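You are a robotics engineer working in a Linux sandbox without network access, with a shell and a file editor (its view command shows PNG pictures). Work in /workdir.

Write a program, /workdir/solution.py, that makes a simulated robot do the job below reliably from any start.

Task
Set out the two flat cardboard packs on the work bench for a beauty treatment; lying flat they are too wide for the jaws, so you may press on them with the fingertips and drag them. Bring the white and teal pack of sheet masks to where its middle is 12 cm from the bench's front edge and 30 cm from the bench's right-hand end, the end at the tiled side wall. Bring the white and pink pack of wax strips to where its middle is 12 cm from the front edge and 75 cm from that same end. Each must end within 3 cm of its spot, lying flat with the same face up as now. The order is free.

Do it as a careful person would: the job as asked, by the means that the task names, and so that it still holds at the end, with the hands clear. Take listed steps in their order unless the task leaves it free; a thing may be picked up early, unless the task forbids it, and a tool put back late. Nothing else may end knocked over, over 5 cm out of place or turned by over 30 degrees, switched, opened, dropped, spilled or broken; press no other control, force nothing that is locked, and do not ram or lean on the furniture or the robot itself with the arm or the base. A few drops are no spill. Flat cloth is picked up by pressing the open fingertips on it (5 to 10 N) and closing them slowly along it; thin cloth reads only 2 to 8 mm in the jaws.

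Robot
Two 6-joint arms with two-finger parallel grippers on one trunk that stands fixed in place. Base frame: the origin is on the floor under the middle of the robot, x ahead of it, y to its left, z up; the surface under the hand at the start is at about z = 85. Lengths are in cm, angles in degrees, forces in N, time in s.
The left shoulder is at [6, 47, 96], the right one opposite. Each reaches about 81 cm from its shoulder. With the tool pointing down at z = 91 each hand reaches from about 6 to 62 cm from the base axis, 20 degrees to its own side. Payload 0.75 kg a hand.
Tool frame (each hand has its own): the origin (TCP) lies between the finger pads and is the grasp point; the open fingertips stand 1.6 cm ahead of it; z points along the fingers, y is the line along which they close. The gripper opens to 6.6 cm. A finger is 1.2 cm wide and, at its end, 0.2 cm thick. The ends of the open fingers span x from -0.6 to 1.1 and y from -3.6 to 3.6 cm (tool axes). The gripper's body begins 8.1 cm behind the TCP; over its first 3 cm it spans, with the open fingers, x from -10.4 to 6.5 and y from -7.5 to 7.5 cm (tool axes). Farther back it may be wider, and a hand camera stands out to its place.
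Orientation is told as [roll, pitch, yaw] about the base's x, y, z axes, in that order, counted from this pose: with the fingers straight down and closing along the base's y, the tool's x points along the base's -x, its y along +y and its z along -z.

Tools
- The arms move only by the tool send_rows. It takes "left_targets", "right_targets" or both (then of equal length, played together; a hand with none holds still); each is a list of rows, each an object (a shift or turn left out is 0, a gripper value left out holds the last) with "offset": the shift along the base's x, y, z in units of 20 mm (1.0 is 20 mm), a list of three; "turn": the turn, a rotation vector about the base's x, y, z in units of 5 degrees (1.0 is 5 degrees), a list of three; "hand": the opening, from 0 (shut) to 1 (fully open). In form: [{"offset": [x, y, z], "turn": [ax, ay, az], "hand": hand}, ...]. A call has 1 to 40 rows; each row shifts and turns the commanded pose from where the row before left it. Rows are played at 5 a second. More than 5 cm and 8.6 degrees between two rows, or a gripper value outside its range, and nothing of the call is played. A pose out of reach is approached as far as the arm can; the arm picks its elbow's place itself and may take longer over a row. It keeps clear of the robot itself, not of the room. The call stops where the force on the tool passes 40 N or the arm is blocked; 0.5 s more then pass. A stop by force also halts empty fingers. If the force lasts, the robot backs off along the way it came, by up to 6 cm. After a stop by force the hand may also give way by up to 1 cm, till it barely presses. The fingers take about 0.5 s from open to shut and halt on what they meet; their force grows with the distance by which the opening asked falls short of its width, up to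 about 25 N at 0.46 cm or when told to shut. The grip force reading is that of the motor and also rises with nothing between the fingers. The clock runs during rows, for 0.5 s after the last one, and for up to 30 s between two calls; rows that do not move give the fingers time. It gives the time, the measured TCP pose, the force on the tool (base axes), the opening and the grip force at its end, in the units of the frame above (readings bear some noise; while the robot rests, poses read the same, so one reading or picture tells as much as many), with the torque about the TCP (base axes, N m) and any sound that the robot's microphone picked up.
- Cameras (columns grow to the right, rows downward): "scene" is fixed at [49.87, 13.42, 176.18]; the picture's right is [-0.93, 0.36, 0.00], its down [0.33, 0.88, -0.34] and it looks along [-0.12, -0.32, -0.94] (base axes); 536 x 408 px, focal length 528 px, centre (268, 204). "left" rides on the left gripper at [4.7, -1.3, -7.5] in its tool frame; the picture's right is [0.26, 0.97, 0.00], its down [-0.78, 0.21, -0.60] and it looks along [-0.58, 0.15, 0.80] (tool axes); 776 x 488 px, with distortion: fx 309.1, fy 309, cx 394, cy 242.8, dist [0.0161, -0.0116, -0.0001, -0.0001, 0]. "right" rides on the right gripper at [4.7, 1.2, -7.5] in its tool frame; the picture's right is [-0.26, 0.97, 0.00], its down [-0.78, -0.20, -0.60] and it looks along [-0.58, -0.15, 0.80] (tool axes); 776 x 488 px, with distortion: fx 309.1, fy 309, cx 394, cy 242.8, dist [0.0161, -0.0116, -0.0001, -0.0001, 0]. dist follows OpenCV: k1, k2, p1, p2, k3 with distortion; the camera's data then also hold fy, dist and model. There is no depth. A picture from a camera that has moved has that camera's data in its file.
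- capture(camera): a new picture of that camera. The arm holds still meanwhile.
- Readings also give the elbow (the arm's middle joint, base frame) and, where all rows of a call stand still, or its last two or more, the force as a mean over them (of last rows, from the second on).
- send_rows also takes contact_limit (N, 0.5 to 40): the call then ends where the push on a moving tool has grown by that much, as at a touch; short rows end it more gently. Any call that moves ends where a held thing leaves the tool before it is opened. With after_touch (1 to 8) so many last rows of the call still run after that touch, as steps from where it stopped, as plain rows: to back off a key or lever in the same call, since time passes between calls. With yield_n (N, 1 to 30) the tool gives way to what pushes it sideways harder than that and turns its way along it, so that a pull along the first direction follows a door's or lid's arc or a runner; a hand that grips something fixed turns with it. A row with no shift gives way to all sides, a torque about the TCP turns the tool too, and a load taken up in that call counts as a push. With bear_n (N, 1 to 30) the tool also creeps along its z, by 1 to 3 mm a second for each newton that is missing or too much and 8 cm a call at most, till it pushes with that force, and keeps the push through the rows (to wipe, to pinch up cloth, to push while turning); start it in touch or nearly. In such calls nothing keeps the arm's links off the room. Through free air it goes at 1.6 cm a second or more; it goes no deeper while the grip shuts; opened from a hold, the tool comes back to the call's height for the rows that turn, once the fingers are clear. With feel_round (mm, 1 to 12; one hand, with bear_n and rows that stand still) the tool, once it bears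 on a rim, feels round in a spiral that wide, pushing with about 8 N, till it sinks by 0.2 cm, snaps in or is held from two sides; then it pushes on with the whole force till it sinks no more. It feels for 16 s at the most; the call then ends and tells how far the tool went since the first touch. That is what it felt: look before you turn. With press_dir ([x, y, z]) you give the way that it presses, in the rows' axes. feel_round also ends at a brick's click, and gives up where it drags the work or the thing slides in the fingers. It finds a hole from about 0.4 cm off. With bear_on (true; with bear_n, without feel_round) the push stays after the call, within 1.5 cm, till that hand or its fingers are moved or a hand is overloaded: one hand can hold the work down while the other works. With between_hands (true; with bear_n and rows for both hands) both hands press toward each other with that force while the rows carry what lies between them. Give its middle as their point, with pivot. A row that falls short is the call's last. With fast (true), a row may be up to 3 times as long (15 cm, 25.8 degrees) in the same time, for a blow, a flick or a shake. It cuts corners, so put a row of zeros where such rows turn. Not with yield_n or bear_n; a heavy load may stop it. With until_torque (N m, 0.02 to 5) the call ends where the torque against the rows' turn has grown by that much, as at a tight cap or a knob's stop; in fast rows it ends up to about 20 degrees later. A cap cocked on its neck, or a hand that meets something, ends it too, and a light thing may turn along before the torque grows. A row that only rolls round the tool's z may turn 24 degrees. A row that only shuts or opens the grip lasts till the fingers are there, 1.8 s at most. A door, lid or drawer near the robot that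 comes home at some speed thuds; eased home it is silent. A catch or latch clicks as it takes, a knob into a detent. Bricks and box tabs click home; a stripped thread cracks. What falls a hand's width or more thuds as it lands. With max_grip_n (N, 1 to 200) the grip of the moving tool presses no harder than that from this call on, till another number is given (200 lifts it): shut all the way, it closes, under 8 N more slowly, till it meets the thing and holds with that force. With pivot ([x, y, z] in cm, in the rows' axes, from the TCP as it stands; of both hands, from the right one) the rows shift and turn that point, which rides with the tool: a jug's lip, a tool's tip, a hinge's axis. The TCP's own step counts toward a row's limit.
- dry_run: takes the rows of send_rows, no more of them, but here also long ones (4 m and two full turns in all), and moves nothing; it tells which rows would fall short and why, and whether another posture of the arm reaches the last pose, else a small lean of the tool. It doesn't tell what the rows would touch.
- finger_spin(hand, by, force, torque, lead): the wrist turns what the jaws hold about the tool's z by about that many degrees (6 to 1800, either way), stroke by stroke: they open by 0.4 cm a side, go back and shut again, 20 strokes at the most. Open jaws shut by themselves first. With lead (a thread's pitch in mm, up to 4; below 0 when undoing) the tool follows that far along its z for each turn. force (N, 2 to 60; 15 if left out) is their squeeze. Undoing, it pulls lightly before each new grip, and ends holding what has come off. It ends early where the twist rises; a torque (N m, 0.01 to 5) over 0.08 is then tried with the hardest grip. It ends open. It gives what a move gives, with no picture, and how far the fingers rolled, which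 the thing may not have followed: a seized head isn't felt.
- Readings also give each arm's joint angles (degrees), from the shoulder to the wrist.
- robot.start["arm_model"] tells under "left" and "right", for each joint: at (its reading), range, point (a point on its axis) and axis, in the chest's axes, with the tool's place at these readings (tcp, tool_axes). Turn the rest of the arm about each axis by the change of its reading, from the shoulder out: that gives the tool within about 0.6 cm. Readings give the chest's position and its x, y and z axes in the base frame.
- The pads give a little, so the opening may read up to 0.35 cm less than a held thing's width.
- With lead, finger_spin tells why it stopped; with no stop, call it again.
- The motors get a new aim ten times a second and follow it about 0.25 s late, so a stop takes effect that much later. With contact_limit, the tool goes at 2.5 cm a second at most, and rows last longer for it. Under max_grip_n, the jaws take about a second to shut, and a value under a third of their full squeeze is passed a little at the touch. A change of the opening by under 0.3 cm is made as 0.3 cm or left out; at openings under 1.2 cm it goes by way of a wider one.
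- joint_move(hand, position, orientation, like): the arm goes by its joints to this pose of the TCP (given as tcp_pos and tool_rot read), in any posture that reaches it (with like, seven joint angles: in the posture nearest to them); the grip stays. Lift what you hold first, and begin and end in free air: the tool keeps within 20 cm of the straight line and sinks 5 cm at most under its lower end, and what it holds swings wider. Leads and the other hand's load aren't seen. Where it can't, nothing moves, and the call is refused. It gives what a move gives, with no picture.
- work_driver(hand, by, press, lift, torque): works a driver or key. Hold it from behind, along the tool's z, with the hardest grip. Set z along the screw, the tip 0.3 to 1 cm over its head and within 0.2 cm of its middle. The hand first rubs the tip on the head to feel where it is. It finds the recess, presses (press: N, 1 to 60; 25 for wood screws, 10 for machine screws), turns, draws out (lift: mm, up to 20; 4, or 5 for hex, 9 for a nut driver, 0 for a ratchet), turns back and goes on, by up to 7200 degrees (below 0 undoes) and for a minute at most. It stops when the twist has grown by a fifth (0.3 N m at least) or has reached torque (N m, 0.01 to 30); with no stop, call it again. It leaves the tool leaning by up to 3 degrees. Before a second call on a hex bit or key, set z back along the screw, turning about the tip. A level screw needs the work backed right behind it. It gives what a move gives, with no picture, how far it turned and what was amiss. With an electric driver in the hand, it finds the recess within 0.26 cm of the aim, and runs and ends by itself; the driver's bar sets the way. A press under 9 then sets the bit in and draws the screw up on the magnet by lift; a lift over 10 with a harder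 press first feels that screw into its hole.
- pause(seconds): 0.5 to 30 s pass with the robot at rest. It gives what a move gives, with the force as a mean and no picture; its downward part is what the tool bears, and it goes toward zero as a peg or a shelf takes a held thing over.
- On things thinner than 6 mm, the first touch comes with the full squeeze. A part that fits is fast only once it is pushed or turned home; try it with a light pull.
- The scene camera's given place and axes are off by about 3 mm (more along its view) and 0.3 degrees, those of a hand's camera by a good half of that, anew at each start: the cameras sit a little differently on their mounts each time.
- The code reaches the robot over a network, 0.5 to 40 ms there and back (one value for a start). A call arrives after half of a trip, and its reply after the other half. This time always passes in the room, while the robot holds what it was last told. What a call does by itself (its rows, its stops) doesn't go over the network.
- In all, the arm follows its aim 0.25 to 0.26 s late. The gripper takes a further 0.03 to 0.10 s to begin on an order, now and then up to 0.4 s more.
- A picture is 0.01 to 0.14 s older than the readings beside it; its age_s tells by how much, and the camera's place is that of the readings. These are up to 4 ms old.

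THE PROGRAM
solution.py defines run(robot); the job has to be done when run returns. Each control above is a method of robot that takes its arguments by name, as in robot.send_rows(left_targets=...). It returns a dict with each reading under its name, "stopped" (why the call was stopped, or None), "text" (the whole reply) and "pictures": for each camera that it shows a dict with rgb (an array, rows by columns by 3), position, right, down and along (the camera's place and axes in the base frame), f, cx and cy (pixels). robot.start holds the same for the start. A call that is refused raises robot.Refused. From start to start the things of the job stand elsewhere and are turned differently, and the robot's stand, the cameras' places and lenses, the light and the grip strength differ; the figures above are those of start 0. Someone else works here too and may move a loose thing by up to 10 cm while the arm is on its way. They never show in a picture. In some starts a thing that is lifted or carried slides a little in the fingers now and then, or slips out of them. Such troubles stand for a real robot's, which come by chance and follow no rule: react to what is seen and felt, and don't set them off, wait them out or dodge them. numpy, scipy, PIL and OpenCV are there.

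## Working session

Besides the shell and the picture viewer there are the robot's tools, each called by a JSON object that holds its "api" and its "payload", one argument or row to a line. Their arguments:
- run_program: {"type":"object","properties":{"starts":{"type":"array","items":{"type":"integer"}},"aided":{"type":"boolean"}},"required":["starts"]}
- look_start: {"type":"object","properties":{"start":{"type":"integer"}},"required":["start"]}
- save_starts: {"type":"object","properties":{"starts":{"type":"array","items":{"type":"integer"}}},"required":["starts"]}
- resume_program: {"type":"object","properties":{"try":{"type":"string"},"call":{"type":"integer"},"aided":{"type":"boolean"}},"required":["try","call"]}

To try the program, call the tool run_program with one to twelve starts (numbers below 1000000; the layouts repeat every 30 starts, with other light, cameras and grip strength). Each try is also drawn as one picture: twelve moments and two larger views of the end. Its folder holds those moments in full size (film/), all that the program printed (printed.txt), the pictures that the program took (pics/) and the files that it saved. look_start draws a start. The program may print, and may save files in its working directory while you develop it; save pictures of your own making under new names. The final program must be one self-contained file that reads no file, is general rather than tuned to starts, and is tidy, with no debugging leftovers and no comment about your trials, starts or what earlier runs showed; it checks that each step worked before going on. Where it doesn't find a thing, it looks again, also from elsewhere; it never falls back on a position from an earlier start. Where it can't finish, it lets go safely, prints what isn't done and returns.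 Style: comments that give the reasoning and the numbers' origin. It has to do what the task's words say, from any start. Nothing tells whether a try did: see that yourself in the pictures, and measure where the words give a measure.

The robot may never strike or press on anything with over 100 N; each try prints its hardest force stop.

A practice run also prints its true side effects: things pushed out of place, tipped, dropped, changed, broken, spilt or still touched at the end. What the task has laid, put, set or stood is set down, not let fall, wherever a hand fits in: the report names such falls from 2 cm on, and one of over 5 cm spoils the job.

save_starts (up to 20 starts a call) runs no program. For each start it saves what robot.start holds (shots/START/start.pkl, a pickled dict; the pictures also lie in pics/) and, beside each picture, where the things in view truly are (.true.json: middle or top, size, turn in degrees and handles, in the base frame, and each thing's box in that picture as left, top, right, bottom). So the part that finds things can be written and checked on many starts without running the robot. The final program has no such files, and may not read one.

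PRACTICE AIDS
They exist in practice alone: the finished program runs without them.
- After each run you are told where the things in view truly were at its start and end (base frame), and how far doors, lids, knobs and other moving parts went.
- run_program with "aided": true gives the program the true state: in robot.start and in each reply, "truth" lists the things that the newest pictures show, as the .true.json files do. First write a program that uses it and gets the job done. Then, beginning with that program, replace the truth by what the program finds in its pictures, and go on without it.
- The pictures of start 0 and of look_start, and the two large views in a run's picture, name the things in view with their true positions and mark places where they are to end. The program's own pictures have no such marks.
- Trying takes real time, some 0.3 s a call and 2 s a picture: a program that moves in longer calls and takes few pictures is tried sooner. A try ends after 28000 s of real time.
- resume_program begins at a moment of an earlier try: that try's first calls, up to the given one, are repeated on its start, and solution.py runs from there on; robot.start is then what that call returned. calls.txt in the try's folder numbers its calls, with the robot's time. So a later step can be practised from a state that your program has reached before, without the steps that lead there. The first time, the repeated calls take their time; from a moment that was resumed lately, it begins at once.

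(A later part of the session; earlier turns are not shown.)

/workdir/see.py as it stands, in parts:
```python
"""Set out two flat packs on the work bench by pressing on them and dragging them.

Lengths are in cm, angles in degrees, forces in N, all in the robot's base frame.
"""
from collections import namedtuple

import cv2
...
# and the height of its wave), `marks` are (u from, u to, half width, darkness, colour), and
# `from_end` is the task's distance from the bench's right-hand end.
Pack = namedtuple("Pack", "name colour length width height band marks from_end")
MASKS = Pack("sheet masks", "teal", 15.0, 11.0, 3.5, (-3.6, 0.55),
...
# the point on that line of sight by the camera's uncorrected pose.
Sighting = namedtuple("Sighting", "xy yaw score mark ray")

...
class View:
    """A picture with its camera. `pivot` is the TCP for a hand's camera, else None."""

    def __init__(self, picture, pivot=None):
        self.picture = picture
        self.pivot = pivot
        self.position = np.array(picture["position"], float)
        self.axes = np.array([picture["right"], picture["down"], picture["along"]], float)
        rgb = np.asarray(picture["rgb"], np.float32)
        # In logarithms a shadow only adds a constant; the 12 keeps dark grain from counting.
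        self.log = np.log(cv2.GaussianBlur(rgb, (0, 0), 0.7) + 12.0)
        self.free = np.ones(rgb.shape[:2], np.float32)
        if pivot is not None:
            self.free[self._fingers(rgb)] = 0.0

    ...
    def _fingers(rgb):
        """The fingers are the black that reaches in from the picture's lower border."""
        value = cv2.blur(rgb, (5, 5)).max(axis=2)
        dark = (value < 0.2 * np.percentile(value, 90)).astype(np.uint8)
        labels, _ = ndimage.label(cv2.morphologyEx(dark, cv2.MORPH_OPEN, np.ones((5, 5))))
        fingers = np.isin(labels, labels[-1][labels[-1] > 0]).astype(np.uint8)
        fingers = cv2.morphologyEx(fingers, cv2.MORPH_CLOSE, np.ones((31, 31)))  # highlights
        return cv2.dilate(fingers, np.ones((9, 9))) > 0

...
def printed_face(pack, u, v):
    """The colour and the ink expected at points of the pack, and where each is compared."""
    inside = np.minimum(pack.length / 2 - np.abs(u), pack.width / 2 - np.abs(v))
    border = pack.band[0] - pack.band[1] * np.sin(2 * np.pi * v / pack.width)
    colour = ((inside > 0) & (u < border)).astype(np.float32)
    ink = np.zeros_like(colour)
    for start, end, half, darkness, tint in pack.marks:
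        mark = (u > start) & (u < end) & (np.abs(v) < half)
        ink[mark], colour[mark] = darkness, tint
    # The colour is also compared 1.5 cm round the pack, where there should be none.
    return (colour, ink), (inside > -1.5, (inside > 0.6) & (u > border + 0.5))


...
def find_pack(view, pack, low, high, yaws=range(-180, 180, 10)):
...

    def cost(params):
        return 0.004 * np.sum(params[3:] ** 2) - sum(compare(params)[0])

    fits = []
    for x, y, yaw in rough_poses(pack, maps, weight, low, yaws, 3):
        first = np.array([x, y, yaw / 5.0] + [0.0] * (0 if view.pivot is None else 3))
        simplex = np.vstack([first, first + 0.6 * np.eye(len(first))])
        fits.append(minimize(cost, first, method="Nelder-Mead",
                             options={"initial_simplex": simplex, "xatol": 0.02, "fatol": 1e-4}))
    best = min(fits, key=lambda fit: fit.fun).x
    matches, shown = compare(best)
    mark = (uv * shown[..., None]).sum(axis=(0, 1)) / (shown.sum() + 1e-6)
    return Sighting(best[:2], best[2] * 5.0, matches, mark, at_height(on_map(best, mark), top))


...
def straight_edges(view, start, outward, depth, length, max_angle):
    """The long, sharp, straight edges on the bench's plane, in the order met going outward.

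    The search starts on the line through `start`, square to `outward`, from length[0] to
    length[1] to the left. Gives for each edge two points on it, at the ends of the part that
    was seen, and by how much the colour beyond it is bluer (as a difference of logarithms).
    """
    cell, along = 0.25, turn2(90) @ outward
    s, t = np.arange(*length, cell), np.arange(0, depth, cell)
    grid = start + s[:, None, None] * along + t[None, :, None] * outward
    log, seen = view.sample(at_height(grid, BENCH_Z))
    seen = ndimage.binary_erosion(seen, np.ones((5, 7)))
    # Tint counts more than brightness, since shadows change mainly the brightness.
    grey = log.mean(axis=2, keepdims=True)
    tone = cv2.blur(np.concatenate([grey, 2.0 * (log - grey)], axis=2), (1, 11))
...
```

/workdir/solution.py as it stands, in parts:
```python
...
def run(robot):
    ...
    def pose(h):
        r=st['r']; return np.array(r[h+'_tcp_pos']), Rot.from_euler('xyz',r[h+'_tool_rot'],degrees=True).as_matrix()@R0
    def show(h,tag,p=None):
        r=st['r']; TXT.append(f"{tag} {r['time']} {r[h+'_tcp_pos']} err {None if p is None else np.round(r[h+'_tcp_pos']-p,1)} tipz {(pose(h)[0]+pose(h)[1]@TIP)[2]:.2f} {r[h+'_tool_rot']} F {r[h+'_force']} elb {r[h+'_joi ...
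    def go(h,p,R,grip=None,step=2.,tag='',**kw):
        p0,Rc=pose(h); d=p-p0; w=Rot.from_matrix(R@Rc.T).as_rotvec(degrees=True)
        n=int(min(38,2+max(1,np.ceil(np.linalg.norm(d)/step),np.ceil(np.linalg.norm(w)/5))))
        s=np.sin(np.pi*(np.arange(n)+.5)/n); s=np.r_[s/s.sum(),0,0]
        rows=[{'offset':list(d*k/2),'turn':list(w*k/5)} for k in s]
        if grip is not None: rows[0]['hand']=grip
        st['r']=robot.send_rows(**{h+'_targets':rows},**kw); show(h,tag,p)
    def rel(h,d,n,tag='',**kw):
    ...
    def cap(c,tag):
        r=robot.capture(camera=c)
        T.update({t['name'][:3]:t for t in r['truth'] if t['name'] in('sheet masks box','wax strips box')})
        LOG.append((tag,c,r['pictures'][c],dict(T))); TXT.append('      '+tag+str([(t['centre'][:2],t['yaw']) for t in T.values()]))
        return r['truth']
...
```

View /tmp/m0.png

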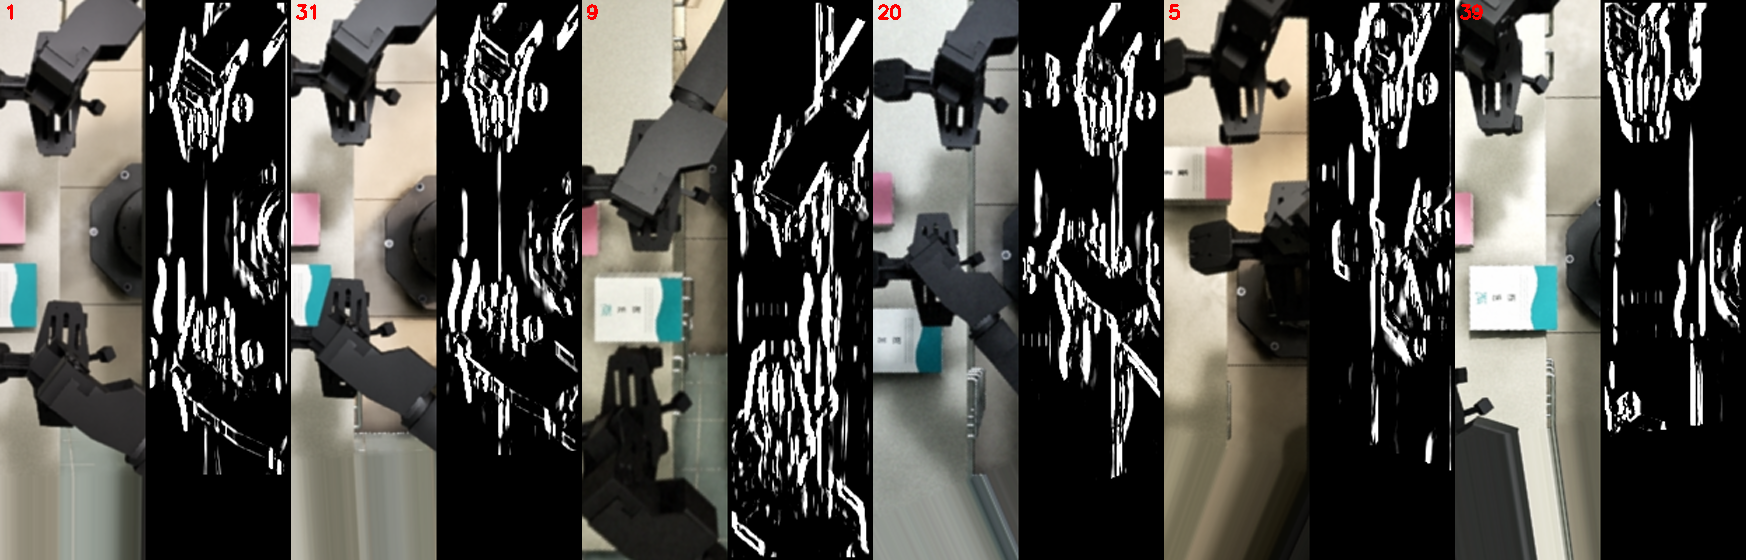

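```bash
cd /workdir; cat > main.py <<'E'
"""Set out two flat packs on the work bench by pressing on them and dragging them.

Each round parks the hands, measures the bench and the packs, and makes one stroke: a hand
lands on a pack, drags it and lifts off. Rounds go on until both packs are seen on their spots.
Lengths are in cm, angles in degrees and forces in N, all in the robot's base frame.
"""
from collections import namedtuple

import cv2
import numpy as np
from scipy import ndimage
from scipy.optimize import least_squares, minimize
from scipy.spatial.transform import Rotation

BENCH_Z = 85.0  # the given height of the work surface
UP = np.array([0.0, 0.0, 1.0])

# Sizes and print are measured on the packs' upper faces, from the middle: u runs along the
# length, away from the colour band, and v across it. `band` is the band's inner border (its u
# and the height of its wave), `marks` are (u from, u to, half width, darkness, colour), and
# `from_end` is the task's distance from the bench's right-hand end.
Pack = namedtuple("Pack", "name colour length width height band marks from_end")
MASKS = Pack("sheet masks", "teal", 15.0, 11.0, 3.5, (-3.6, 0.55),
             ((-2.5, -1.1, 3.9, 0.15, 0.0), (-0.35, 1.0, 0.57, 0.8, 0.0),
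              (2.1, 3.55, 0.47, 0.8, 0.0), (4.6, 6.3, 0.95, 0.3, 0.3)), 30.0)
STRIPS = Pack("wax strips", "pink", 16.0, 9.0, 3.0, (-3.5, 0.0),
              ((-2.7, -1.3, 3.2, 0.15, 0.0), (-0.35, 1.25, 0.48, 1.0, 0.0),
               (2.3, 3.9, 0.3, 1.0, 0.0), (4.2, 4.5, 3.6, 0.5, 0.7),
               (5.0, 6.5, 1.0, 0.2, 0.3)), 75.0)
PACKS = (MASKS, STRIPS)
FROM_FRONT = 12.0  # the task's distance from the front edge, for both packs
ALLOWED = 3.0      # the task's tolerance
AIMED = 1.2        # a pack farther off is dragged again; the rest is left for measuring errors

# The part of the bench that is searched: what the arms can reach, and a pack's length more.
WORK_LOW, WORK_HIGH = np.array([18.0, -62.0]), np.array([75.0, 40.0])


class Trouble(Exception):
    """A step did not work."""


def turn2(angle):
    c, s = np.cos(np.radians(angle)), np.sin(np.radians(angle))
    return np.array([[c, -s], [s, c]])


def unit(vector):
    return vector / np.linalg.norm(vector)


def distance(a, b):
    return float(np.linalg.norm(np.subtract(a, b)))


def at_height(xy, z):
    xy = np.asarray(xy, float)
    return np.concatenate([xy, np.full(xy.shape[:-1] + (1,), z)], axis=-1)


def grid_of(first, second):
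    return np.stack(np.meshgrid(first, second, indexing="ij"), axis=-1)


def top_of(pack):
    return BENCH_Z + pack.height


def depth_inside(pack, uv):
    """How far points lie inside the pack's outline (below 0: outside)."""
    return np.minimum(pack.length / 2 - np.abs(uv[..., 0]), pack.width / 2 - np.abs(uv[..., 1]))


# ------------------------------------------------------------------------------- pictures

class View:
    """A picture with its camera. `pivot` is the TCP for a hand's camera, else None."""

    def __init__(self, picture, pivot=None):
        self.picture = picture
        self.pivot = pivot
        self.position = np.array(picture["position"], float)
        self.axes = np.array([picture["right"], picture["down"], picture["along"]], float)
        rgb = np.asarray(picture["rgb"], np.float32)
        # In logarithms a shadow only adds a constant; the 12 keeps dark grain from counting.
        self.log = np.log(cv2.GaussianBlur(rgb, (0, 0), 0.7) + 12.0)
        self.free = np.ones(rgb.shape[:2], np.float32)
        if pivot is not None:
            self.free[self._fingers(rgb)] = 0.0

    @staticmethod
    def _fingers(rgb):
        """The fingers are the black that reaches in from the picture's lower border."""
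        value = cv2.blur(rgb, (5, 5)).max(axis=2)
        dark = (value < 0.22 * np.percentile(value, 90)).astype(np.uint8)
        labels, _ = ndimage.label(cv2.morphologyEx(dark, cv2.MORPH_OPEN, np.ones((5, 5))))
        fingers = np.isin(labels, labels[-1][labels[-1] > 0]).astype(np.uint8)
        fingers = cv2.morphologyEx(fingers, cv2.MORPH_CLOSE, np.ones((31, 31)))  # highlights
        return cv2.dilate(fingers, np.ones((9, 9))) > 0

    def sample(self, xy, z):
        """Log colours at a grid of points at height z, and which of them are in view."""
        pic = self.picture
        x, y, ahead = np.moveaxis((at_height(xy, z) - self.position) @ self.axes.T, -1, 0)
        x, y = x / np.maximum(ahead, 1.0), y / np.maximum(ahead, 1.0)
        r2 = np.minimum(x * x + y * y, 3.0)  # the lens model holds only inside the picture
        k1, k2 = pic.get("dist", (0.0, 0.0))[:2]
        stretch = 1 + k1 * r2 + k2 * r2 * r2
        col = (pic["cx"] + pic["f"] * x * stretch).astype(np.float32)
        row = (pic["cy"] + pic.get("fy", pic["f"]) * y * stretch).astype(np.float32)
        log = cv2.remap(self.log, col, row, cv2.INTER_LINEAR, borderMode=cv2.BORDER_REPLICATE)
        return log, (cv2.remap(self.free, col, row, cv2.INTER_LINEAR) > 0.99) & (ahead > 1.0)


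def against_bench(log, seen):
    """Log colours less the bench's, which fills most of the brighter half of any map. This
    takes out the camera's brightness and colour cast."""
    if not seen.any():
        return np.zeros_like(log)
    bright = seen & (log[..., 1] >= np.median(log[..., 1][seen]))
    return log - np.median(log[bright], axis=0)


# ------------------------------------------------------------------------- finding a pack

CELL = 0.125  # a map's cell, a little finer than a pixel of the scene camera
BLUR = 0.3    # print and picture are compared at this blur, which forgives lens and grain

# Where a pack lies, and how well its colour and its ink match (0 to 1). `mark` is the middle
# of what showed of it, in u and v, and `ray` is where the uncorrected camera puts that point.
Sighting = namedtuple("Sighting", "xy yaw colour ink mark ray")


def printed_face(pack, uv):
    """The colour and the ink expected at points of the pack, and where each is compared."""
    u, v, inside = uv[..., 0], uv[..., 1], depth_inside(pack, uv)
    border = pack.band[0] - pack.band[1] * np.sin(2 * np.pi * v / pack.width)
    colour = ((inside > 0) & (u < border)).astype(np.float32)
    ink = np.zeros_like(colour)
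    for start, end, half, darkness, tint in pack.marks:
        mark = (u > start) & (u < end) & (np.abs(v) < half)
        ink[mark], colour[mark] = darkness, tint
    # The colour is also compared 1.5 cm round the pack, where there should be none.
    return (colour, ink), (inside > -1.5, (inside > 0.6) & (u > border + 0.5))


def seen_face(view, pack, low, high):
    """Maps at the height of the pack's top: its colour, dark print, and what is in view."""
    xy = grid_of(np.arange(low[0], high[0], CELL), np.arange(low[1], high[1], CELL))
    log, seen = view.sample(xy, top_of(pack))
    r, g, b = np.moveaxis(against_bench(log, seen), -1, 0)
    # Full colour is set at the palest that the band looks when it is overexposed.
    if pack.colour == "teal":  # green and blue alike, both well over red
        colour = (np.minimum(g, b) - r - np.abs(g - b) - 0.1) / 0.3
    else:                      # red over green, and blue over green too
        colour = (np.minimum(r - g, 2.0 * (b - g)) - 0.06) / 0.14
    # Print is darker than what is round it and under 1.6 cm wide; shadows are wider.
    ink = cv2.morphologyEx(np.ascontiguousarray(g), cv2.MORPH_BLACKHAT, np.ones((13, 13))) / 0.7
    weight = seen.astype(np.float32)
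    share = cv2.GaussianBlur(weight, (0, 0), BLUR / CELL) + 1e-6
    return [cv2.GaussianBlur(np.clip(m, 0, 1) * weight, (0, 0), BLUR / CELL) / share * weight
            for m in (colour, ink)] + [weight]


def rough_poses(pack, maps, low):
    """The three best (x, y, yaw) from sliding the print over maps made three times coarser."""
    *images, weight = [cv2.blur(m, (3, 3))[::3, ::3].copy() for m in maps]
    steps = np.arange(-30, 31) * 3 * CELL  # covers half a pack's diagonal and the margin

    def slide(image, template):
        return cv2.filter2D(image, -1, template.astype(np.float32), borderType=cv2.BORDER_CONSTANT)

    found = []
    for yaw in range(-180, 180, 10):
        score = 0.0
        for image, want, area in zip(images, *printed_face(pack, grid_of(steps, steps) @ turn2(yaw))):
            want = cv2.GaussianBlur(want, (0, 0), 1.0) * area
            # Overlap over the sum of both energies: 1 for a match, 0 for nothing in common.
            energy = slide(image * image, area) + slide(weight, want * want)
            score = score + 2 * slide(image, want) / (energy + 0.1 * (want * want).sum())
        cell = np.array(np.unravel_index(np.argmax(score), score.shape))
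        found.append((score.max(), *(low + cell * 3 * CELL), yaw))
    return [pose[1:] for pose in sorted(found, reverse=True)[:3]]


def fit_pack(view, pack, low, high, guess=None):
    """The best fit of the pack's print between two corners, or from a guess (x, y, yaw)."""
    maps = seen_face(view, pack, low, high)
    uv = grid_of(np.arange(-10, 10.1, CELL), np.arange(-7.5, 7.6, CELL))
    expected, areas = printed_face(pack, uv)
    expected = [cv2.GaussianBlur(m, (0, 0), BLUR / CELL)[::2, ::2] for m in expected]
    areas, uv, top = [a[::2, ::2] for a in areas], uv[::2, ::2], top_of(pack)

    def on_map(params, points):
        """Where points of the pack show. The parameters are x, y and the yaw in fives of
        degrees; for a hand's camera also its tilt about the TCP and its height, in units of
        their given errors, 3 degrees and 0.5 cm."""
        xy = params[:2] + points @ turn2(5.0 * params[2]).T
        if view.pivot is None:
            return xy
        tilt = Rotation.from_rotvec([3.0 * params[3], 3.0 * params[4], 0.0], degrees=True)
        ray = (at_height(xy, top + 0.5 * params[5]) - view.pivot) @ tilt.as_matrix().T
        ray += view.pivot - view.position
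        return view.position[:2] + ray[..., :2] * (top - view.position[2]) / ray[..., 2:]

    def compare(params):
        cells = ((on_map(params, uv) - low) / CELL).astype(np.float32)
        *images, seen = [cv2.remap(m, cells[..., 1], cells[..., 0], cv2.INTER_LINEAR) for m in maps]
        matches = []
        for image, want, area in zip(images, expected, areas):
            w = seen * area
            a = image - (image * w).sum() / (w.sum() + 1e-6)
            b = want - (want * w).sum() / (w.sum() + 1e-6)
            # A correlation; the small constants make it fade when little of the print shows.
            spread = ((w * a * a).sum() + 0.3) * ((w * b * b).sum() + 1.0)
            matches.append(float((w * a * b).sum() / np.sqrt(spread)))
        return matches, seen * sum(expected)

    def cost(params):
        return 0.004 * np.sum(params[3:] ** 2) - sum(compare(params)[0])

    fits = []
    for x, y, yaw in [guess] if guess else rough_poses(pack, maps, low):
        first = np.array([x, y, yaw / 5.0] + [0.0] * (0 if view.pivot is None else 3))
        simplex = np.vstack([first, first + 0.6 * np.eye(len(first))])
        fits.append(minimize(cost, first, method="Nelder-Mead",
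                             options={"initial_simplex": simplex, "xatol": 0.02, "fatol": 1e-4}))
    best = min(fits, key=lambda fit: fit.fun).x
    matches, shown = compare(best)
    mark = (uv * shown[..., None]).sum(axis=(0, 1)) / (shown.sum() + 1e-6)
    return Sighting(best[:2], 5.0 * best[2], *matches, mark, at_height(on_map(best, mark), top))


def find_pack(view, pack, near=None):
    """The pack, face up, anywhere or round a place; else None. The pack in full view scores
    about 0.9 on both counts, and other things of its colour lack the ink."""
    # 22 cm covers half a pack and the 10 cm by which someone may have moved it.
    low, high = (WORK_LOW, WORK_HIGH) if near is None else (near - 22.0, near + 22.0)
    seen = fit_pack(view, pack, low, high)
    return seen if seen.colour > 0.8 and seen.ink > 0.7 else None


def confirm_pack(view, pack, xy, yaw):
    """From close by, whether the pack lies within 2 cm of where it is expected. The fingers
    hide part of the print there and shade the rest, so less is asked of the match."""
    seen = fit_pack(view, pack, xy - 14.0, xy + 14.0, guess=(*xy, yaw))
    return seen if seen.colour > 0.7 and seen.ink > 0.4 and distance(seen.xy, xy) < 2.0 else None


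# ---------------------------------------------------------------------- finding the bench

def straight_edges(view, start, outward, depth, length, max_angle):
    """The long, sharp, straight edges on the bench's plane, in the order met going outward.

    The search starts on the line through `start`, square to `outward`, from length[0] to
    length[1] to the left. Gives for each edge two points, at the ends of the part that was
    seen, and by how much it is bluer beyond the edge (as a difference of logarithms).
    """
    cell, axes = 0.25, np.array([turn2(90) @ outward, outward])
    s, t = np.arange(*length, cell), np.arange(0, depth, cell)
    log, seen = view.sample(start + grid_of(s, t) @ axes, BENCH_Z)
    log = against_bench(log, seen)
    grey, blue = log.mean(axis=2), log[..., 2] - log[..., 0]
    # Where the near side is black, the robot is in the way.
    seen = ndimage.binary_erosion(seen, np.ones((5, 7))) & (np.roll(grey, 4, axis=1) > -1.1)
    # Tint counts more than brightness, since shadows change mainly the brightness.
    tone = cv2.blur(np.dstack([grey, 2.0 * (log - grey[..., None])]), (1, 11))
    step = np.linalg.norm(np.roll(tone, 1, axis=1) - np.roll(tone, -1, axis=1), axis=2)
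    # A soft shadow is as steep 1 cm to either side; an edge is not. A step of 5 % is still
    # grain or texture, one of 15 % counts in full.
    sharp = (step - np.minimum(np.roll(step, 4, axis=1), np.roll(step, -4, axis=1))) * seen
    evidence = np.clip((sharp - 0.05) / 0.1, 0, 1)
    rows, from_middle = np.arange(len(s))[:, None], s - s.mean()

    def columns(slope, offsets):
        cols = np.round((offsets + slope * from_middle[:, None]) / cell).astype(int)
        return np.clip(cols, 0, len(t) - 1)

    # A line must be an edge over half of what shows of it, and a third of it must show.
    slopes = np.tan(np.radians(np.arange(-max_angle, max_angle + 0.1, 0.25)))
    scores = np.array([evidence[rows, c].sum(axis=0) / np.maximum(seen[rows, c].sum(axis=0), len(s) / 3)
                       for c in (columns(slope, t) for slope in slopes)])
    best = scores.max(axis=0)
    edges = []
    for k in np.flatnonzero((best > 0.55) & (best >= ndimage.maximum_filter1d(best, 9))):
        # Fit the line to the steepest place of each row within 0.5 cm of the rough one.
        cols = columns(slopes[scores[:, k].argmax()], t[k] + np.arange(-2, 3) * cell)
        cols = cols[rows[:, 0], sharp[rows, cols].argmax(axis=1)]
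        good = evidence[rows[:, 0], cols] > 0.5
        slope, offset = np.polyfit(from_middle[good], t[cols[good]], 1)
        ends = np.percentile(from_middle[good], [5, 95])
        points = start + np.column_stack([ends + s.mean(), offset + slope * ends]) @ axes
        near, far = (columns(slope, offset + way * np.arange(0.75, 3, cell)) for way in (-1, 1))
        both = seen[rows, near] & seen[rows, far]
        bluer = np.median((blue[rows, far] - blue[rows, near])[both]) if both.any() else 0.0
        edges.append((points, bluer))
    return edges


def front_edge(view, max_angle):
    """Two points on the bench's front edge, the left one first, or None. It is the first edge
    on the way from the packs to the robot's own table, which ends at about x = 20."""
    edges = straight_edges(view, np.array([45.0, 0.0]), np.array([-1.0, 0.0]), 24.0,
                           (-35.0, 65.0), max_angle)
    return edges[0][0] if edges else None


def bench_corner(view, front):
    """The bench's front right corner, or None. The end is where the beige top gives way to the
    blue-grey tiles, a step of about 0.18 in blueness; it lies beyond the right shoulder."""
    left = unit(front[0] - front[1])
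    start = front[1] + left * (-48.0 - front[1, 1]) / left[1]
    edges = straight_edges(view, start, -left, 40.0, (1.0, 24.0), 4.0)
    needed = max([0.09] + [0.8 * bluer for _, bluer in edges])
    for points, bluer in edges:
        if bluer >= needed:
            return start + left * ((points.mean(axis=0) - start) @ left)
    return None


def correct_pose(view, front, known):
    """Correct a hand camera's pose by the front edge and the packs as the scene camera saw
    them, and tell whether they agree. Its given 6 degrees of error are 4 cm on the bench."""
    edge = front_edge(view, 10.0)
    sightings = {pack: find_pack(view, pack, place.xy) for pack, place in known.items()}
    sightings = {pack: seen for pack, seen in sightings.items() if seen}
    if edge is None or not sightings:
        return False
    inward = turn2(-90) @ unit(front[0] - front[1])

    def misfit(params):
        origin, rotation = view.position + params[3:], Rotation.from_rotvec(params[:3], degrees=True)

        def lands(point):
            ray = rotation.apply(point - view.position)
            return (origin + ray * (point[2] - origin[2]) / ray[2])[:2]

        errors = [(lands(point) - front[0]) @ inward for point in at_height(edge, BENCH_Z)]
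        for pack, seen in sightings.items():
            errors += list(lands(seen.ray) - known[pack].xy - turn2(known[pack].yaw) @ seen.mark)
        # Each term is in units of its likely error: 0.3 cm, then 4 degrees and 0.7 cm.
        return np.r_[np.array(errors) / 0.3, params[:3] / 4.0, params[3:] / 0.7]

    fit = least_squares(misfit, np.zeros(6))
    view.position = view.position + fit.x[3:]
    view.axes = Rotation.from_rotvec(fit.x[:3], degrees=True).apply(view.axes)
    return bool(np.abs(fit.fun).max() < 3.0)


class Bench:
    """The bench's corner and direction, as the median of all measurements so far."""

    def __init__(self):
        self.corners, self.lefts = [], []

    def add(self, corner, front):
        self.corners.append(corner)
        self.lefts.append(unit(front[0] - front[1]))
        self.corner = np.median(self.corners, axis=0)
        self.left = unit(np.median(self.lefts, axis=0))
        self.inward = turn2(-90) @ self.left

    def point(self, from_front, from_end):
        return self.corner + from_front * self.inward + from_end * self.left

    def measures(self, xy):
        """Distances from the front edge and from the right-hand end."""
        return (xy - self.corner) @ self.inward, (xy - self.corner) @ self.left

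    def spot(self, pack):
        return self.point(FROM_FRONT, pack.from_end)


# ------------------------------------------------------------------------- choosing a way

MAP_CELL = 0.5
MAP = grid_of(np.arange(WORK_LOW[0], WORK_HIGH[0], MAP_CELL),
              np.arange(WORK_LOW[1], WORK_HIGH[1], MAP_CELL))


def footprint(pack, place, margin):
    return depth_inside(pack, (MAP - place.xy) @ turn2(place.yaw)) > -margin


def clutter_map(view, bench, known):
    """Where other things lie on the bench: what is clearly coloured, or darker than a shadow.
    A pack's sides and its own shadow show up to 3 cm round its outline."""
    log, seen = view.sample(MAP, BENCH_Z + 1.0)
    seen &= bench.measures(MAP)[0] > 1.0
    log = against_bench(log, seen)
    clutter = seen & ((np.ptp(log, axis=2) > 0.3) | (log.mean(axis=2) < -1.1))
    for pack, place in known.items():
        clutter &= ~footprint(pack, place, 3.0)
    return clutter


def ways(pack, place, target, blocked, bench):
    """Ways for the pack's middle as (cost, points), cheapest first: straight, round one corner,
    or along a lane. The cost is the length, plus the area of things swept over on the way."""
    steps = np.arange(-22, 23) * MAP_CELL
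    outline = depth_inside(pack, grid_of(steps, steps) @ turn2(place.yaw)) > -0.5
    overlap = cv2.filter2D(blocked.astype(np.float32), -1, outline.astype(np.float32)) * MAP_CELL ** 2

    def cost(points):
        total = 0.0
        for a, b in zip(points, points[1:]):
            cells = (np.linspace(a, b, 30) - WORK_LOW) / MAP_CELL
            swept = ndimage.map_coordinates(overlap, cells.T, order=1, mode="nearest").mean()
            total += 1.0 + distance(a, b) * (1.0 + swept)
        return total

    first, last = bench.measures(place.xy)[1], bench.measures(target)[1]
    detours = [[]]
    for lane in np.arange(9.0, 28.0, 3.0):  # from 9 cm on, a pack lies wholly on the bench
        detours.append([bench.point(lane, first), bench.point(lane, last)])
        detours += [[bench.point(lane, along)] for along in np.linspace(first, last, 5)]
    routes = [[place.xy, *corners, target] for corners in detours]
    return sorted(((cost(route), route) for route in routes), key=lambda way: way[0])


# ------------------------------------------------------------------------------ the hands

TOOL_DOWN = np.diag([-1.0, 1.0, -1.0])  # the tool's axes at orientation [0, 0, 0]
TIP = np.array([1.1, 0.0, 1.6])  # the fingertips' edge that is lowest when the tool leans out
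LOOK = np.array([-4.0, 0.0, 12.6])  # a pack here in the tool frame shows whole between the fingers
SHUT, HALF, OPEN = 0.0, 0.5, 1.0  # half open, both fingertips fit well inside the narrower pack


def leaning(yaw, lean):
    """Fingers down and leaning toward the direction `yaw`, with both tips at one height."""
    return Rotation.from_euler("xyz", [0.0, -lean, yaw], degrees=True).as_matrix() @ TOOL_DOWN


class Hand:
    def __init__(self, robot, side):
        self.robot, self.side, self.reading = robot, side, robot.start
        self.sign = 1.0 if side == "left" else -1.0
        model = robot.start["arm_model"][side]
        shoulder, elbow, wrist = (np.array(model["point"][k]) for k in (1, 3, 5))
        self.shoulder = shoulder + robot.start["chest position"]
        self.span = distance(shoulder, elbow) + distance(elbow, wrist)
        self.tool_length = distance(wrist, model["tcp"])

    def pose(self):
        turn = Rotation.from_euler("xyz", self.reading[self.side + "_tool_rot"], degrees=True)
        return np.array(self.reading[self.side + "_tcp_pos"]), turn.as_matrix() @ TOOL_DOWN

    def tip(self):
        position, axes = self.pose()
        return position + axes @ TIP

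    def look(self):
        self.reading = self.robot.capture(camera=self.side)
        return View(self.reading["pictures"][self.side], self.pose()[0])

    def stance(self, points):
        """Tool axes with which the fingertips reach all these points, or None.

        Leaning out adds reach. At least 10 degrees, more than the wrist's error, keeps one edge
        of the tips down; at most 35 keeps the camera 4 cm up. Near full stretch the arm holds
        a force badly, so 6 cm of its span are left unused if possible, and 2.5 cm always.
        """
        heading = np.mean(points, axis=0) - self.shoulder
        for lean in range(10, 36, 5):
            axes = leaning(np.degrees(np.arctan2(heading[1], heading[0])), lean)
            to_wrist = axes @ TIP + self.tool_length * axes[:, 2]
            spare = self.span - max(distance(point - to_wrist, self.shoulder) for point in points)
            if spare > 6.0:
                break
        return axes if spare > 2.5 else None

    def send(self, shifts, turns=None, opening=None, **options):
        """Play rows given in cm and degrees (the robot's units are 2 cm and 5 degrees)."""
        turns = np.zeros_like(shifts) if turns is None else turns
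        rows = [{"offset": (s / 2.0).tolist(), "turn": (t / 5.0).tolist()}
                for s, t in zip(shifts, turns)]
        if opening is not None:
            rows[0]["hand"] = opening
        self.reading = self.robot.send_rows(**{self.side + "_targets": rows}, **options)
        if self.reading["stopped"]:
            raise Trouble(f"the {self.side} arm stopped: {self.reading['stopped']}")

    def go(self, position, axes, opening=None, within=2.0):
        """Move the TCP in free air. The soft joints leave an error, which is then taken up."""
        for attempt in range(4):
            here, now = self.pose()
            shift, turn = position - here, Rotation.from_matrix(axes @ now.T).as_rotvec(degrees=True)
            if attempt and np.linalg.norm(shift) < within and np.linalg.norm(turn) < 4.0:
                return
            # About 10 cm or 20 degrees a second, eased in and out, then two rows to settle.
            count = min(38, 3 + int(max(np.linalg.norm(shift) / 2.0, np.linalg.norm(turn) / 4.0)))
            ease = np.sin(np.pi * (np.arange(count) + 0.5) / count)
            share = np.r_[ease / ease.sum(), 0.0, 0.0]
            self.send(np.outer(share, shift), np.outer(share, turn), opening)
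        if distance(position, self.pose()[0]) > 2.0 * within:
            raise Trouble(f"the {self.side} hand does not get to {np.round(position)}")

    def press(self, force, shift=(0.0, 0.0)):
        """Bear straight down while moving along the bench at 5 cm a second, or standing."""
        count = max(4, int(np.ceil(np.linalg.norm(shift))))
        self.send(np.tile(at_height(shift, 0.0) / count, (count, 1)), bear_n=force,
                  press_dir=[0.0, 0.0, -1.0])

    def lift(self):
        """Rise straight till the tips are 2.5 cm over the thicker pack. After pressing, the
        first centimetres of the command only take the load off, so the height is read back."""
        for _ in range(5):
            missing = max(map(top_of, PACKS)) + 2.5 - self.tip()[2]
            if missing < 0:
                return
            self.send(np.tile(UP * (missing + 2.0) / 5, (5, 1)))
        raise Trouble(f"the {self.side} hand does not lift")

    def park(self):
        """High in front of its shoulder, clear of the bench and of the scene camera's view.
        With the fingers shut, the right camera sees the bench's corner and the packs from here."""
        self.lift()
        self.go(np.array([24.0, 43.0 * self.sign, 120.0]), leaning(0.0, 7.0), SHUT)

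    def vantages(self):
        """Views from the parking place and then from other places over the front edge."""
        yield self.look()
        for x, y, z, lean in ((24.0, 35.0, 122.0, 0.0), (26.0, 28.0, 120.0, 15.0),
                              (28.0, 12.0, 116.0, 15.0)):
            self.go(np.array([x, y * self.sign, z]), leaning(0.0, lean), SHUT)
            yield self.look()


# -------------------------------------------------------------------------------- the job

# One drag: the hand, its tool axes, where it presses (in u, v) and the way of the pack's middle.
Stroke = namedtuple("Stroke", "pack hand axes grip route cost")


class Job:
    def __init__(self, robot):
        self.robot = robot
        self.left, self.right = Hand(robot, "left"), Hand(robot, "right")
        self.bench = Bench()
        self.places = {}  # the latest sighting of each pack
        self.clutter = None
        # Rubber tips grip card better than card grips the bench, so a light press carries it.
        self.force = dict.fromkeys(PACKS, 5.0)

    def survey(self):
        """With both hands parked, find the packs, the bench's edges and the other things."""
        expected, self.places, front = self.places, {}, None
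        for _ in range(3):
            scene = View(self.robot.capture(camera="scene")["pictures"]["scene"])
            found = {pack: find_pack(scene, pack) for pack in PACKS}
            self.places.update({pack: seen for pack, seen in found.items() if seen})
            front = front_edge(scene, 8.0) if front is None else front
            if front is not None and len(self.places) == len(PACKS):
                break
        if front is not None and self.places:
            self.measure_bench(scene, front)
        if not self.bench.corners:
            raise Trouble("the bench's front edge and right-hand end were not found")
        for pack in PACKS:
            if pack not in self.places:
                self.search(pack, expected.get(pack))
        self.clutter = clutter_map(scene, self.bench, self.places)

    def measure_bench(self, scene, front):
        """The scene camera seldom shows the bench's end, so the right hand's camera is used."""
        corner = None
        for tries, view in enumerate(self.right.vantages()):
            corner = bench_corner(view, front) if correct_pose(view, front, self.places) else None
            if corner is not None or self.bench.corners:
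                break
        if tries:
            self.right.park()
        corner = bench_corner(scene, front) if corner is None else corner
        if corner is not None:
            self.bench.add(corner, front)

    def search(self, pack, last):
        """Look for a pack with the hands' cameras: where it was left, then along the bench."""
        if last and self.inspect(pack, last.xy):
            return
        for hand in (self.right, self.left):
            seen = next(filter(None, (find_pack(view, pack) for view in hand.vantages())), None)
            hand.park()
            if seen and self.inspect(pack, seen.xy):
                return

    def inspect(self, pack, xy):
        """Measure a pack from close by, where the camera's tilt error matters little."""
        hand, point = self.nearest(xy), at_height(xy, top_of(pack))
        axes = hand.stance([point])
        if axes is None:
            return False
        hand.go(point - axes @ LOOK, axes, OPEN)
        seen = find_pack(hand.look(), pack, xy)
        hand.park()
        if seen:
            self.places[pack] = seen
        return bool(seen)

    def nearest(self, xy):
        return min((self.left, self.right), key=lambda hand: distance(xy, hand.shoulder[:2]))

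    def error(self, pack):
        return distance(self.places[pack].xy, self.bench.spot(pack))

    def plan(self, pack):
        """The next stroke for a pack, or None if no hand reaches it.

        The hand nearest the spot takes it there. If that one can't reach the pack, the other
        first brings it to the spots' line midway between the shoulders, which both reach.
        """
        place, spot = self.places[pack], self.bench.spot(pack)
        home = self.nearest(spot)
        other = self.left if home is self.right else self.right
        midway = spot - self.bench.left * spot[1] / self.bench.left[1]
        blocked = self.clutter.copy()
        for neighbour, where in self.places.items():
            if neighbour is not pack:
                blocked |= footprint(neighbour, where, 0.0)
        options = [(hand, ways(pack, place, target, blocked, self.bench))
                   for hand, target in ((home, spot), (other, midway))]
        # Pressed in the middle, a pack hardly turns; nearer an end only where reach needs it.
        for grip in (np.array([u, 0.0]) for u in (0.0, -2.5, 2.5, -5.0, 5.0)):
            offset = turn2(place.yaw) @ grip
            if self.bench.measures(place.xy + offset)[0] < 3.5:
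                continue  # a pack that overhangs the front edge would tip
            for hand, choices in options:
                for cost, route in choices:
                    axes = hand.stance(at_height(np.array(route) + offset, top_of(pack)))
                    if axes is not None and cost < choices[0][0] + 10.0:
                        detour = cost - distance(route[0], route[-1])
                        return Stroke(pack, hand, axes, grip, route, detour)
        return None

    def carry_out(self, stroke):
        """Get onto the pack and drag it. Someone may move it at any time, so it is checked
        from the looking pose, from just above, and under the fingers."""
        pack, hand, doubted = stroke.pack, stroke.hand, False
        for _ in range(6):
            xy = self.places[pack].xy
            hand.lift()
            hand.go(at_height(xy, top_of(pack)) - stroke.axes @ LOOK, stroke.axes, OPEN)
            seen = find_pack(hand.look(), pack, xy)
            if seen is None:
                raise Trouble(f"the {pack.name} are no longer in front of the hand")
            if distance(seen.xy, xy) > 2.0:
                print(f"The {pack.name} lie elsewhere now; aiming anew.")
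                self.places[pack] = seen
                stroke, doubted = self.plan(pack), False
                if stroke is None or stroke.hand is not hand:
                    return
            # If a close check failed but the pack has not moved, that check is what is at fault.
            elif self.land(stroke, seen, check=not doubted):
                self.drag(stroke, seen, check=not doubted)
                return
            else:
                doubted = True

    def land(self, stroke, seen, check):
        """Set the fingertips down on the pack, and tell whether they rest on it."""
        pack, hand = stroke.pack, stroke.hand
        top = top_of(pack)
        touch = at_height(seen.xy + turn2(seen.yaw) @ stroke.grip, top) - stroke.axes @ TIP
        hand.go(touch + 3.0 * UP, stroke.axes, HALF, within=0.8)
        if check and not confirm_pack(hand.look(), pack, seen.xy, seen.yaw):
            return False
        # The force reading is mostly joint friction, so the touch is told by the height: the
        # tips stop sinking. They sink about 1 cm a call and so stop short of the bench if the
        # pack is gone.
        hand.go(touch + 1.2 * UP, stroke.axes, within=0.8)
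        for _ in range(6):
            before = hand.tip()[2]
            hand.press(self.force[pack])
            height = hand.tip()[2]
            if height < top - 1.2:
                return False
            if before - height < 0.15 and height < top + 1.0:
                return not check or bool(confirm_pack(hand.look(), pack, seen.xy, seen.yaw))
        return False

    def drag(self, stroke, seen, check):
        """Drag in legs of up to 6 cm, checking after each that the pack has come along."""
        pack, hand = stroke.pack, stroke.hand
        xy, yaw = seen.xy, seen.yaw
        for a, b in zip(stroke.route, stroke.route[1:]):
            legs = int(np.ceil(distance(a, b) / 6.0))
            for _ in range(legs):
                before = hand.tip()
                hand.press(self.force[pack], (b - a) / legs)
                moved = hand.tip() - before
                xy = xy + moved[:2]
                self.places[pack] = seen._replace(xy=xy, yaw=yaw)
                under = confirm_pack(hand.look(), pack, xy, yaw) if check else self.places[pack]
                if under is None or moved[2] < -1.0:
                    self.force[pack] = min(self.force[pack] + 2.5, 10.0)
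                    raise Trouble(f"the {pack.name} did not stay under the fingers")
                xy, yaw = under.xy, under.yaw

    def work(self):
        """Survey and stroke in turn. Three strokes do as a rule; twelve leave room for mishaps."""
        self.left.park()
        self.right.park()
        self.survey()
        for _ in range(12):
            plans = [self.plan(pack) for pack in self.places if self.error(pack) > AIMED]
            if not any(plans):
                return
            # The order is free: the pack with the clearer way goes first.
            stroke = min(filter(None, plans), key=lambda plan: round(plan.cost / 5.0))
            try:
                self.carry_out(stroke)
            except Trouble as trouble:
                print(f"Looking again: {trouble}.")
            stroke.hand.park()
            self.survey()

    def let_go(self):
        for hand in (self.left, self.right):
            try:
                hand.park()
            except (Trouble, self.robot.Refused) as trouble:
                print(f"Could not park: {trouble}.")

    def report(self):
        for pack in PACKS:
            if pack in self.places and self.bench.corners:
                from_front, from_end = self.bench.measures(self.places[pack].xy)
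                verdict = "Done" if self.error(pack) < ALLOWED else "NOT done"
                print(f"{verdict}: the {pack.name} lie {from_front:.1f} cm from the front edge "
                      f"and {from_end:.1f} cm from the right-hand end.")
            else:
                print(f"NOT done: the {pack.name} could not be measured.")


def run(robot):
    job = Job(robot)
    try:
        job.work()
    except (Trouble, robot.Refused) as trouble:
        print(f"Giving up: {trouble}.")
        job.let_go()
    job.report()
E
cat > dbg_tail.py <<'E'


# ---- development logging only
import pickle as _pk
_run = run
_TXT = []
def _wrap(name, fmt):
    f = globals()[name]
    def g(*a, **k):
        r = f(*a, **k); _TXT.append('    ' + name + ' ' + fmt(a, k, r)); return r
    globals()[name] = g
_wrap('fit_pack', lambda a, k, r: f"{a[1].colour} {'hand' if a[0].pivot is not None else 'scene'} {'guess '+str(np.round(k['guess'],1)) if k.get('guess') else 'search'} -> {np.round(r.xy,1)} {r.yaw:.0f} {r.colour:.2f} {r.ink:.2f}")
for _n in ('front_edge', 'bench_corner'): _wrap(_n, lambda a, k, r: str(None if r is None else np.round(r, 1).tolist()))
_wrap('correct_pose', lambda a, k, r: str(r))
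_co = Job.carry_out
def _co2(self, s):
    _TXT.append(f"STROKE {s.pack.colour} {s.hand.side} grip {s.grip} route {np.round(s.route,1).tolist()} cost {s.cost:.1f}"); return _co(self, s)
Job.carry_out = _co2
def print(*a, _p=print):
    _TXT.append('PRINT ' + ' '.join(map(str, a))); _p(*a)
class _Spy:
    def __init__(s, r): s.r = r; s.start = r.start; s.Refused = r.Refused; s.log = []; s.T = {}
    def capture(s, camera):
        r = s.r.capture(camera=camera)
        s.T.update({t['name'][:3]: t for t in r.get('truth', []) if t['name'] in ('sheet masks box', 'wax strips box')})
        s.log.append((len(_TXT), camera, r['pictures'][camera], dict(s.T), r.get(camera + '_tcp_pos'), r.get(camera + '_grip_width')))
        _TXT.append(f"  cap#{len(s.log)-1} {camera} " + str([(k, t['centre'][:2], t['yaw']) for k, t in s.T.items()])); return r
    def send_rows(s, **k):
        r = s.r.send_rows(**k); h = 'left' if 'left_targets' in k else 'right'
        d = np.sum([q['offset'] for q in k[h + '_targets']], 0) * 2
        _TXT.append(f"{r['time']} {h} {'bear' if 'bear_n' in k else 'move'} {np.round(d,1)} -> {r[h+'_tcp_pos']} {r[h+'_tool_rot']} F {r[h+'_force']} elb {r[h+'_joint angles'][3]} {r['stopped']}"); return r
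def run(robot):
    s = _Spy(robot)
    try: _run(s)
    finally:
        _pk.dump(s.log, open('log.pkl', 'wb')); open('txt.txt', 'w').write('\n'.join(_TXT) + '\n')
E
cat main.py dbg_tail.py > solution.py; python3 -c "import solution"; df -h /workdir | tail -1
```

```text
/dev/vda        252G  1.7G   80G   3% /
```

{"api": "run_program", "payload": {
  "starts": [1,9,26],
  "aided": true
}}

```text
start 1: the program crashed; ended at 11 s after 4 calls; force stops 0; side effects: none; picture: runs/006_start1/film.png
truly, at the start (base frame, cm): sheet masks box middle [45.3, -18.0, 86.7], turned -90.0 degrees; work bench front top [47.8, 35.0, 85.0], turned -90.0 degrees; wax strips box middle [47.9, -4.6, 86.5], turned -90.0 degrees; soap end middle [69.0, 5.6, 85.7], turned -40.0 degrees; yellow glass cloth middle [67.0, 22.8, 86.1], its own corners [[61.1, 29.6, 85.3], [60.6, 28.5, 85.8], [59.1, 27.7, 86.0], [61.3, 29.6, 86.8]], 29% lying open; rinsing cup middle [68.0, -38.0, 90.0], turned -90.0 degrees; make-up brush middle [66.8, -7.6, 85.8], turned -174.0 degrees; soap end middle [73.0, 6.8, 85.7], turned -65.0 degrees; make-up brush middle [70.3, -7.6, 85.8], turned -174.0 degrees; top far right bench drawer middle [52.5, -38.5, 69.2], slid to 0.0 (shut 0.0, open 38.0); dosing cup middle [63.8, 39.0, 87.8], turned -90.0 degrees
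truly, at the end (base frame, cm): sheet masks box middle [45.3, -18.0, 86.7], turned -90.0 degrees; work bench front top [47.8, 35.0, 85.0], turned -90.0 degrees; wax strips box middle [47.9, -4.6, 86.5], turned -90.0 degrees
truly, parts that move: top far right bench drawer slides from 0 (shut) to 380 (open) mm: 0 at the start, 0 to 0 on the way, 0 at the end
Traceback (most recent call last):
  File "solution.py", line 776, in run
    try: _run(s)
         ~~~~^^^
  File "solution.py", line 738, in run
    job.work()
    ~~~~~~~~^^
  File "solution.py", line 703, in work
    self.survey()
    ~~~~~~~~~~~^^
  File "solution.py", line 556, in survey
    self.measure_bench(scene, front)
    ~~~~~~~~~~~~~~~~~~^^^^^^^^^^^^^^
  File "solution.py", line 567, in measure_bench
    for tries, view in enumerate(self.right.vantages()):
                       ~~~~~~~~~^^^^^^^^^^^^^^^^^^^^^^^
  File "solution.py", line 522, in vantages
    yield self.look()
          ~~~~~~~~~^^
  File "solution.py", line 454, in look
    return View(self.reading["pictures"][self.side], self.pose()[0])
                                                     ~~~~~~~~~^^
  File "solution.py", line 445, in pose
    turn = Rotation.from_euler("xyz", self.reading[self.side + "_tool_rot"], degrees=True)
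                                      ~~~~~~~~~~~~^^^^^^^^^^^^^^^^^^^^^^^^^
KeyError: 'right_tool_rot'

start 9: the program crashed; ended at 11 s after 4 calls; force stops 0; side effects: none; picture: runs/006_start9/film.png
truly, at the start (base frame, cm): sheet masks box middle [34.4, -18.7, 86.7], turned -90.0 degrees; work bench front top [42.8, 35.0, 85.0], turned -90.0 degrees; wax strips box middle [49.6, -5.0, 86.5], turned -90.0 degrees; make-up brush middle [61.8, -7.6, 85.8], turned -174.0 degrees; soap end middle [64.0, 5.6, 85.7], turned -40.0 degrees; rinsing cup middle [63.0, -38.0, 90.0], turned -90.0 degrees; yellow glass cloth middle [62.0, 22.8, 86.1], its own corners [[56.1, 29.6, 85.3], [55.6, 28.5, 85.8], [54.1, 27.7, 86.0], [56.3, 29.6, 86.8]], 29% lying open; make-up brush middle [65.3, -7.6, 85.8], turned -174.0 degrees
truly, at the end (base frame, cm): sheet masks box middle [34.4, -18.7, 86.7], turned -90.0 degrees; work bench front top [42.8, 35.0, 85.0], turned -90.0 degrees; wax strips box middle [49.6, -5.0, 86.5], turned -90.0 degrees
Traceback (most recent call last):
  File "solution.py", line 776, in run
    try: _run(s)
         ~~~~^^^
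  File "solution.py", line 738, in run
    job.work()
    ~~~~~~~~^^
  File "solution.py", line 703, in work
    self.survey()
    ~~~~~~~~~~~^^
  File "solution.py", line 556, in survey
    self.measure_bench(scene, front)
    ~~~~~~~~~~~~~~~~~~^^^^^^^^^^^^^^
  File "solution.py", line 567, in measure_bench
    for tries, view in enumerate(self.right.vantages()):
                       ~~~~~~~~~^^^^^^^^^^^^^^^^^^^^^^^
  File "solution.py", line 522, in vantages
    yield self.look()
          ~~~~~~~~~^^
  File "solution.py", line 454, in look
    return View(self.reading["pictures"][self.side], self.pose()[0])
                                                     ~~~~~~~~~^^
  File "solution.py", line 445, in pose
    turn = Rotation.from_euler("xyz", self.reading[self.side + "_tool_rot"], degrees=True)
                                      ~~~~~~~~~~~~^^^^^^^^^^^^^^^^^^^^^^^^^
KeyError: 'right_tool_rot'

start 26: the program crashed; ended at 11 s after 4 calls; force stops 0; side effects: none; picture: runs/006_start26/film.png
truly, at the start (base frame, cm): sheet masks box middle [47.9, -30.8, 86.7], turned -90.0 degrees; work bench front top [42.8, 30.0, 85.0], turned -90.0 degrees; wax strips box middle [38.6, -15.7, 86.5], turned -90.0 degrees; rinsing cup middle [63.0, -43.0, 90.0], turned -90.0 degrees; make-up brush middle [61.8, -12.6, 85.8], turned -174.0 degrees; soap end middle [64.0, 0.6, 85.7], turned -40.0 degrees; measuring jug middle [71.0, -30.0, 92.2], turned 110.0 degrees; cleaning sponge middle [63.0, -59.0, 86.6]; make-up brush middle [65.3, -12.6, 85.8], turned -174.0 degrees; yellow glass cloth middle [62.0, 17.8, 86.1], its own corners [[56.1, 24.6, 85.3], [55.6, 23.5, 85.8], [54.1, 22.7, 86.0], [56.3, 24.6, 86.8]], 29% lying open; soap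 end middle [68.0, 1.8, 85.7], turned -65.0 degrees
truly, at the end (base frame, cm): sheet masks box middle [47.9, -30.8, 86.7], turned -90.0 degrees; work bench front top [42.8, 30.0, 85.0], turned -90.0 degrees; wax strips box middle [38.6, -15.7, 86.5], turned -90.0 degrees
Traceback (most recent call last):
  File "solution.py", line 776, in run
    try: _run(s)
         ~~~~^^^
  File "solution.py", line 738, in run
    job.work()
    ~~~~~~~~^^
  File "solution.py", line 703, in work
    self.survey()
    ~~~~~~~~~~~^^
  File "solution.py", line 556, in survey
    self.measure_bench(scene, front)
    ~~~~~~~~~~~~~~~~~~^^^^^^^^^^^^^^
  File "solution.py", line 567, in measure_bench
    for tries, view in enumerate(self.right.vantages()):
                       ~~~~~~~~~^^^^^^^^^^^^^^^^^^^^^^^
  File "solution.py", line 522, in vantages
    yield self.look()
          ~~~~~~~~~^^
  File "solution.py", line 454, in look
    return View(self.reading["pictures"][self.side], self.pose()[0])
                                                     ~~~~~~~~~^^
  File "solution.py", line 445, in pose
    turn = Rotation.from_euler("xyz", self.reading[self.side + "_tool_rot"], degrees=True)
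                                      ~~~~~~~~~~~~^^^^^^^^^^^^^^^^^^^^^^^^^
KeyError: 'right_tool_rot'
```

```bash
cd /workdir; python3 - <<'E'
s=open('main.py').read()
s=s.replace('''        self.reading = self.robot.capture(camera=self.side)
        return View(self.reading["pictures"][self.side], self.pose()[0])''','''        return View(self.robot.capture(camera=self.side)["pictures"][self.side], self.pose()[0])''')
open('main.py','w').write(s)
E
cat main.py dbg_tail.py > solution.py
```

```text
(no output)
```

{"api": "run_program", "payload": {
  "starts": [9],
  "aided": true
}}

```text
start 9: the program ran to its end; ended at 107 s after 66 calls; force stops 0; side effects: none; picture: runs/007_start9/film.png
truly, at the start (base frame, cm): sheet masks box middle [34.4, -18.7, 86.7], turned -90.0 degrees; work bench front top [42.8, 35.0, 85.0], turned -90.0 degrees; wax strips box middle [49.6, -5.0, 86.5], turned -90.0 degrees; make-up brush middle [61.8, -7.6, 85.8], turned -174.0 degrees; soap end middle [64.0, 5.6, 85.7], turned -40.0 degrees; rinsing cup middle [63.0, -38.0, 90.0], turned -90.0 degrees; yellow glass cloth middle [62.0, 22.8, 86.1], its own corners [[56.1, 29.6, 85.3], [55.6, 28.5, 85.8], [54.1, 27.7, 86.0], [56.3, 29.6, 86.8]], 29% lying open; make-up brush middle [65.3, -7.6, 85.8], turned -174.0 degrees
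truly, at the end (base frame, cm): sheet masks box middle [40.4, -32.9, 86.7], turned -90.0 degrees; work bench front top [42.8, 35.0, 85.0], turned -90.0 degrees; wax strips box middle [40.8, 11.9, 86.5], turned -90.0 degrees
truly, parts that move: top far right bench drawer slides from 0 (shut) to 380 (open) mm: 0 at the start, 0 to 0 on the way, 0 at the end; second far right bench drawer slides from 0 (shut) to 380 (open) mm: 0 at the start, 0 to 0 on the way, 0 at the end; make-up brush cleaner start button slides from 0 (shut) to 4 (open) mm: -0 at the start, -0 to -0 on the way, -0 at the end; battery tester test button slides from 0 (shut) to 4 (open) mm: -0 at the start, -0 to -0 on the way, -0 at the end
The wax strips lie elsewhere now; aiming anew.
Done: the sheet masks lie 11.6 cm from the front edge and 30.3 cm from the right-hand end.
Done: the wax strips lie 12.0 cm from the front edge and 75.1 cm from the right-hand end.
```

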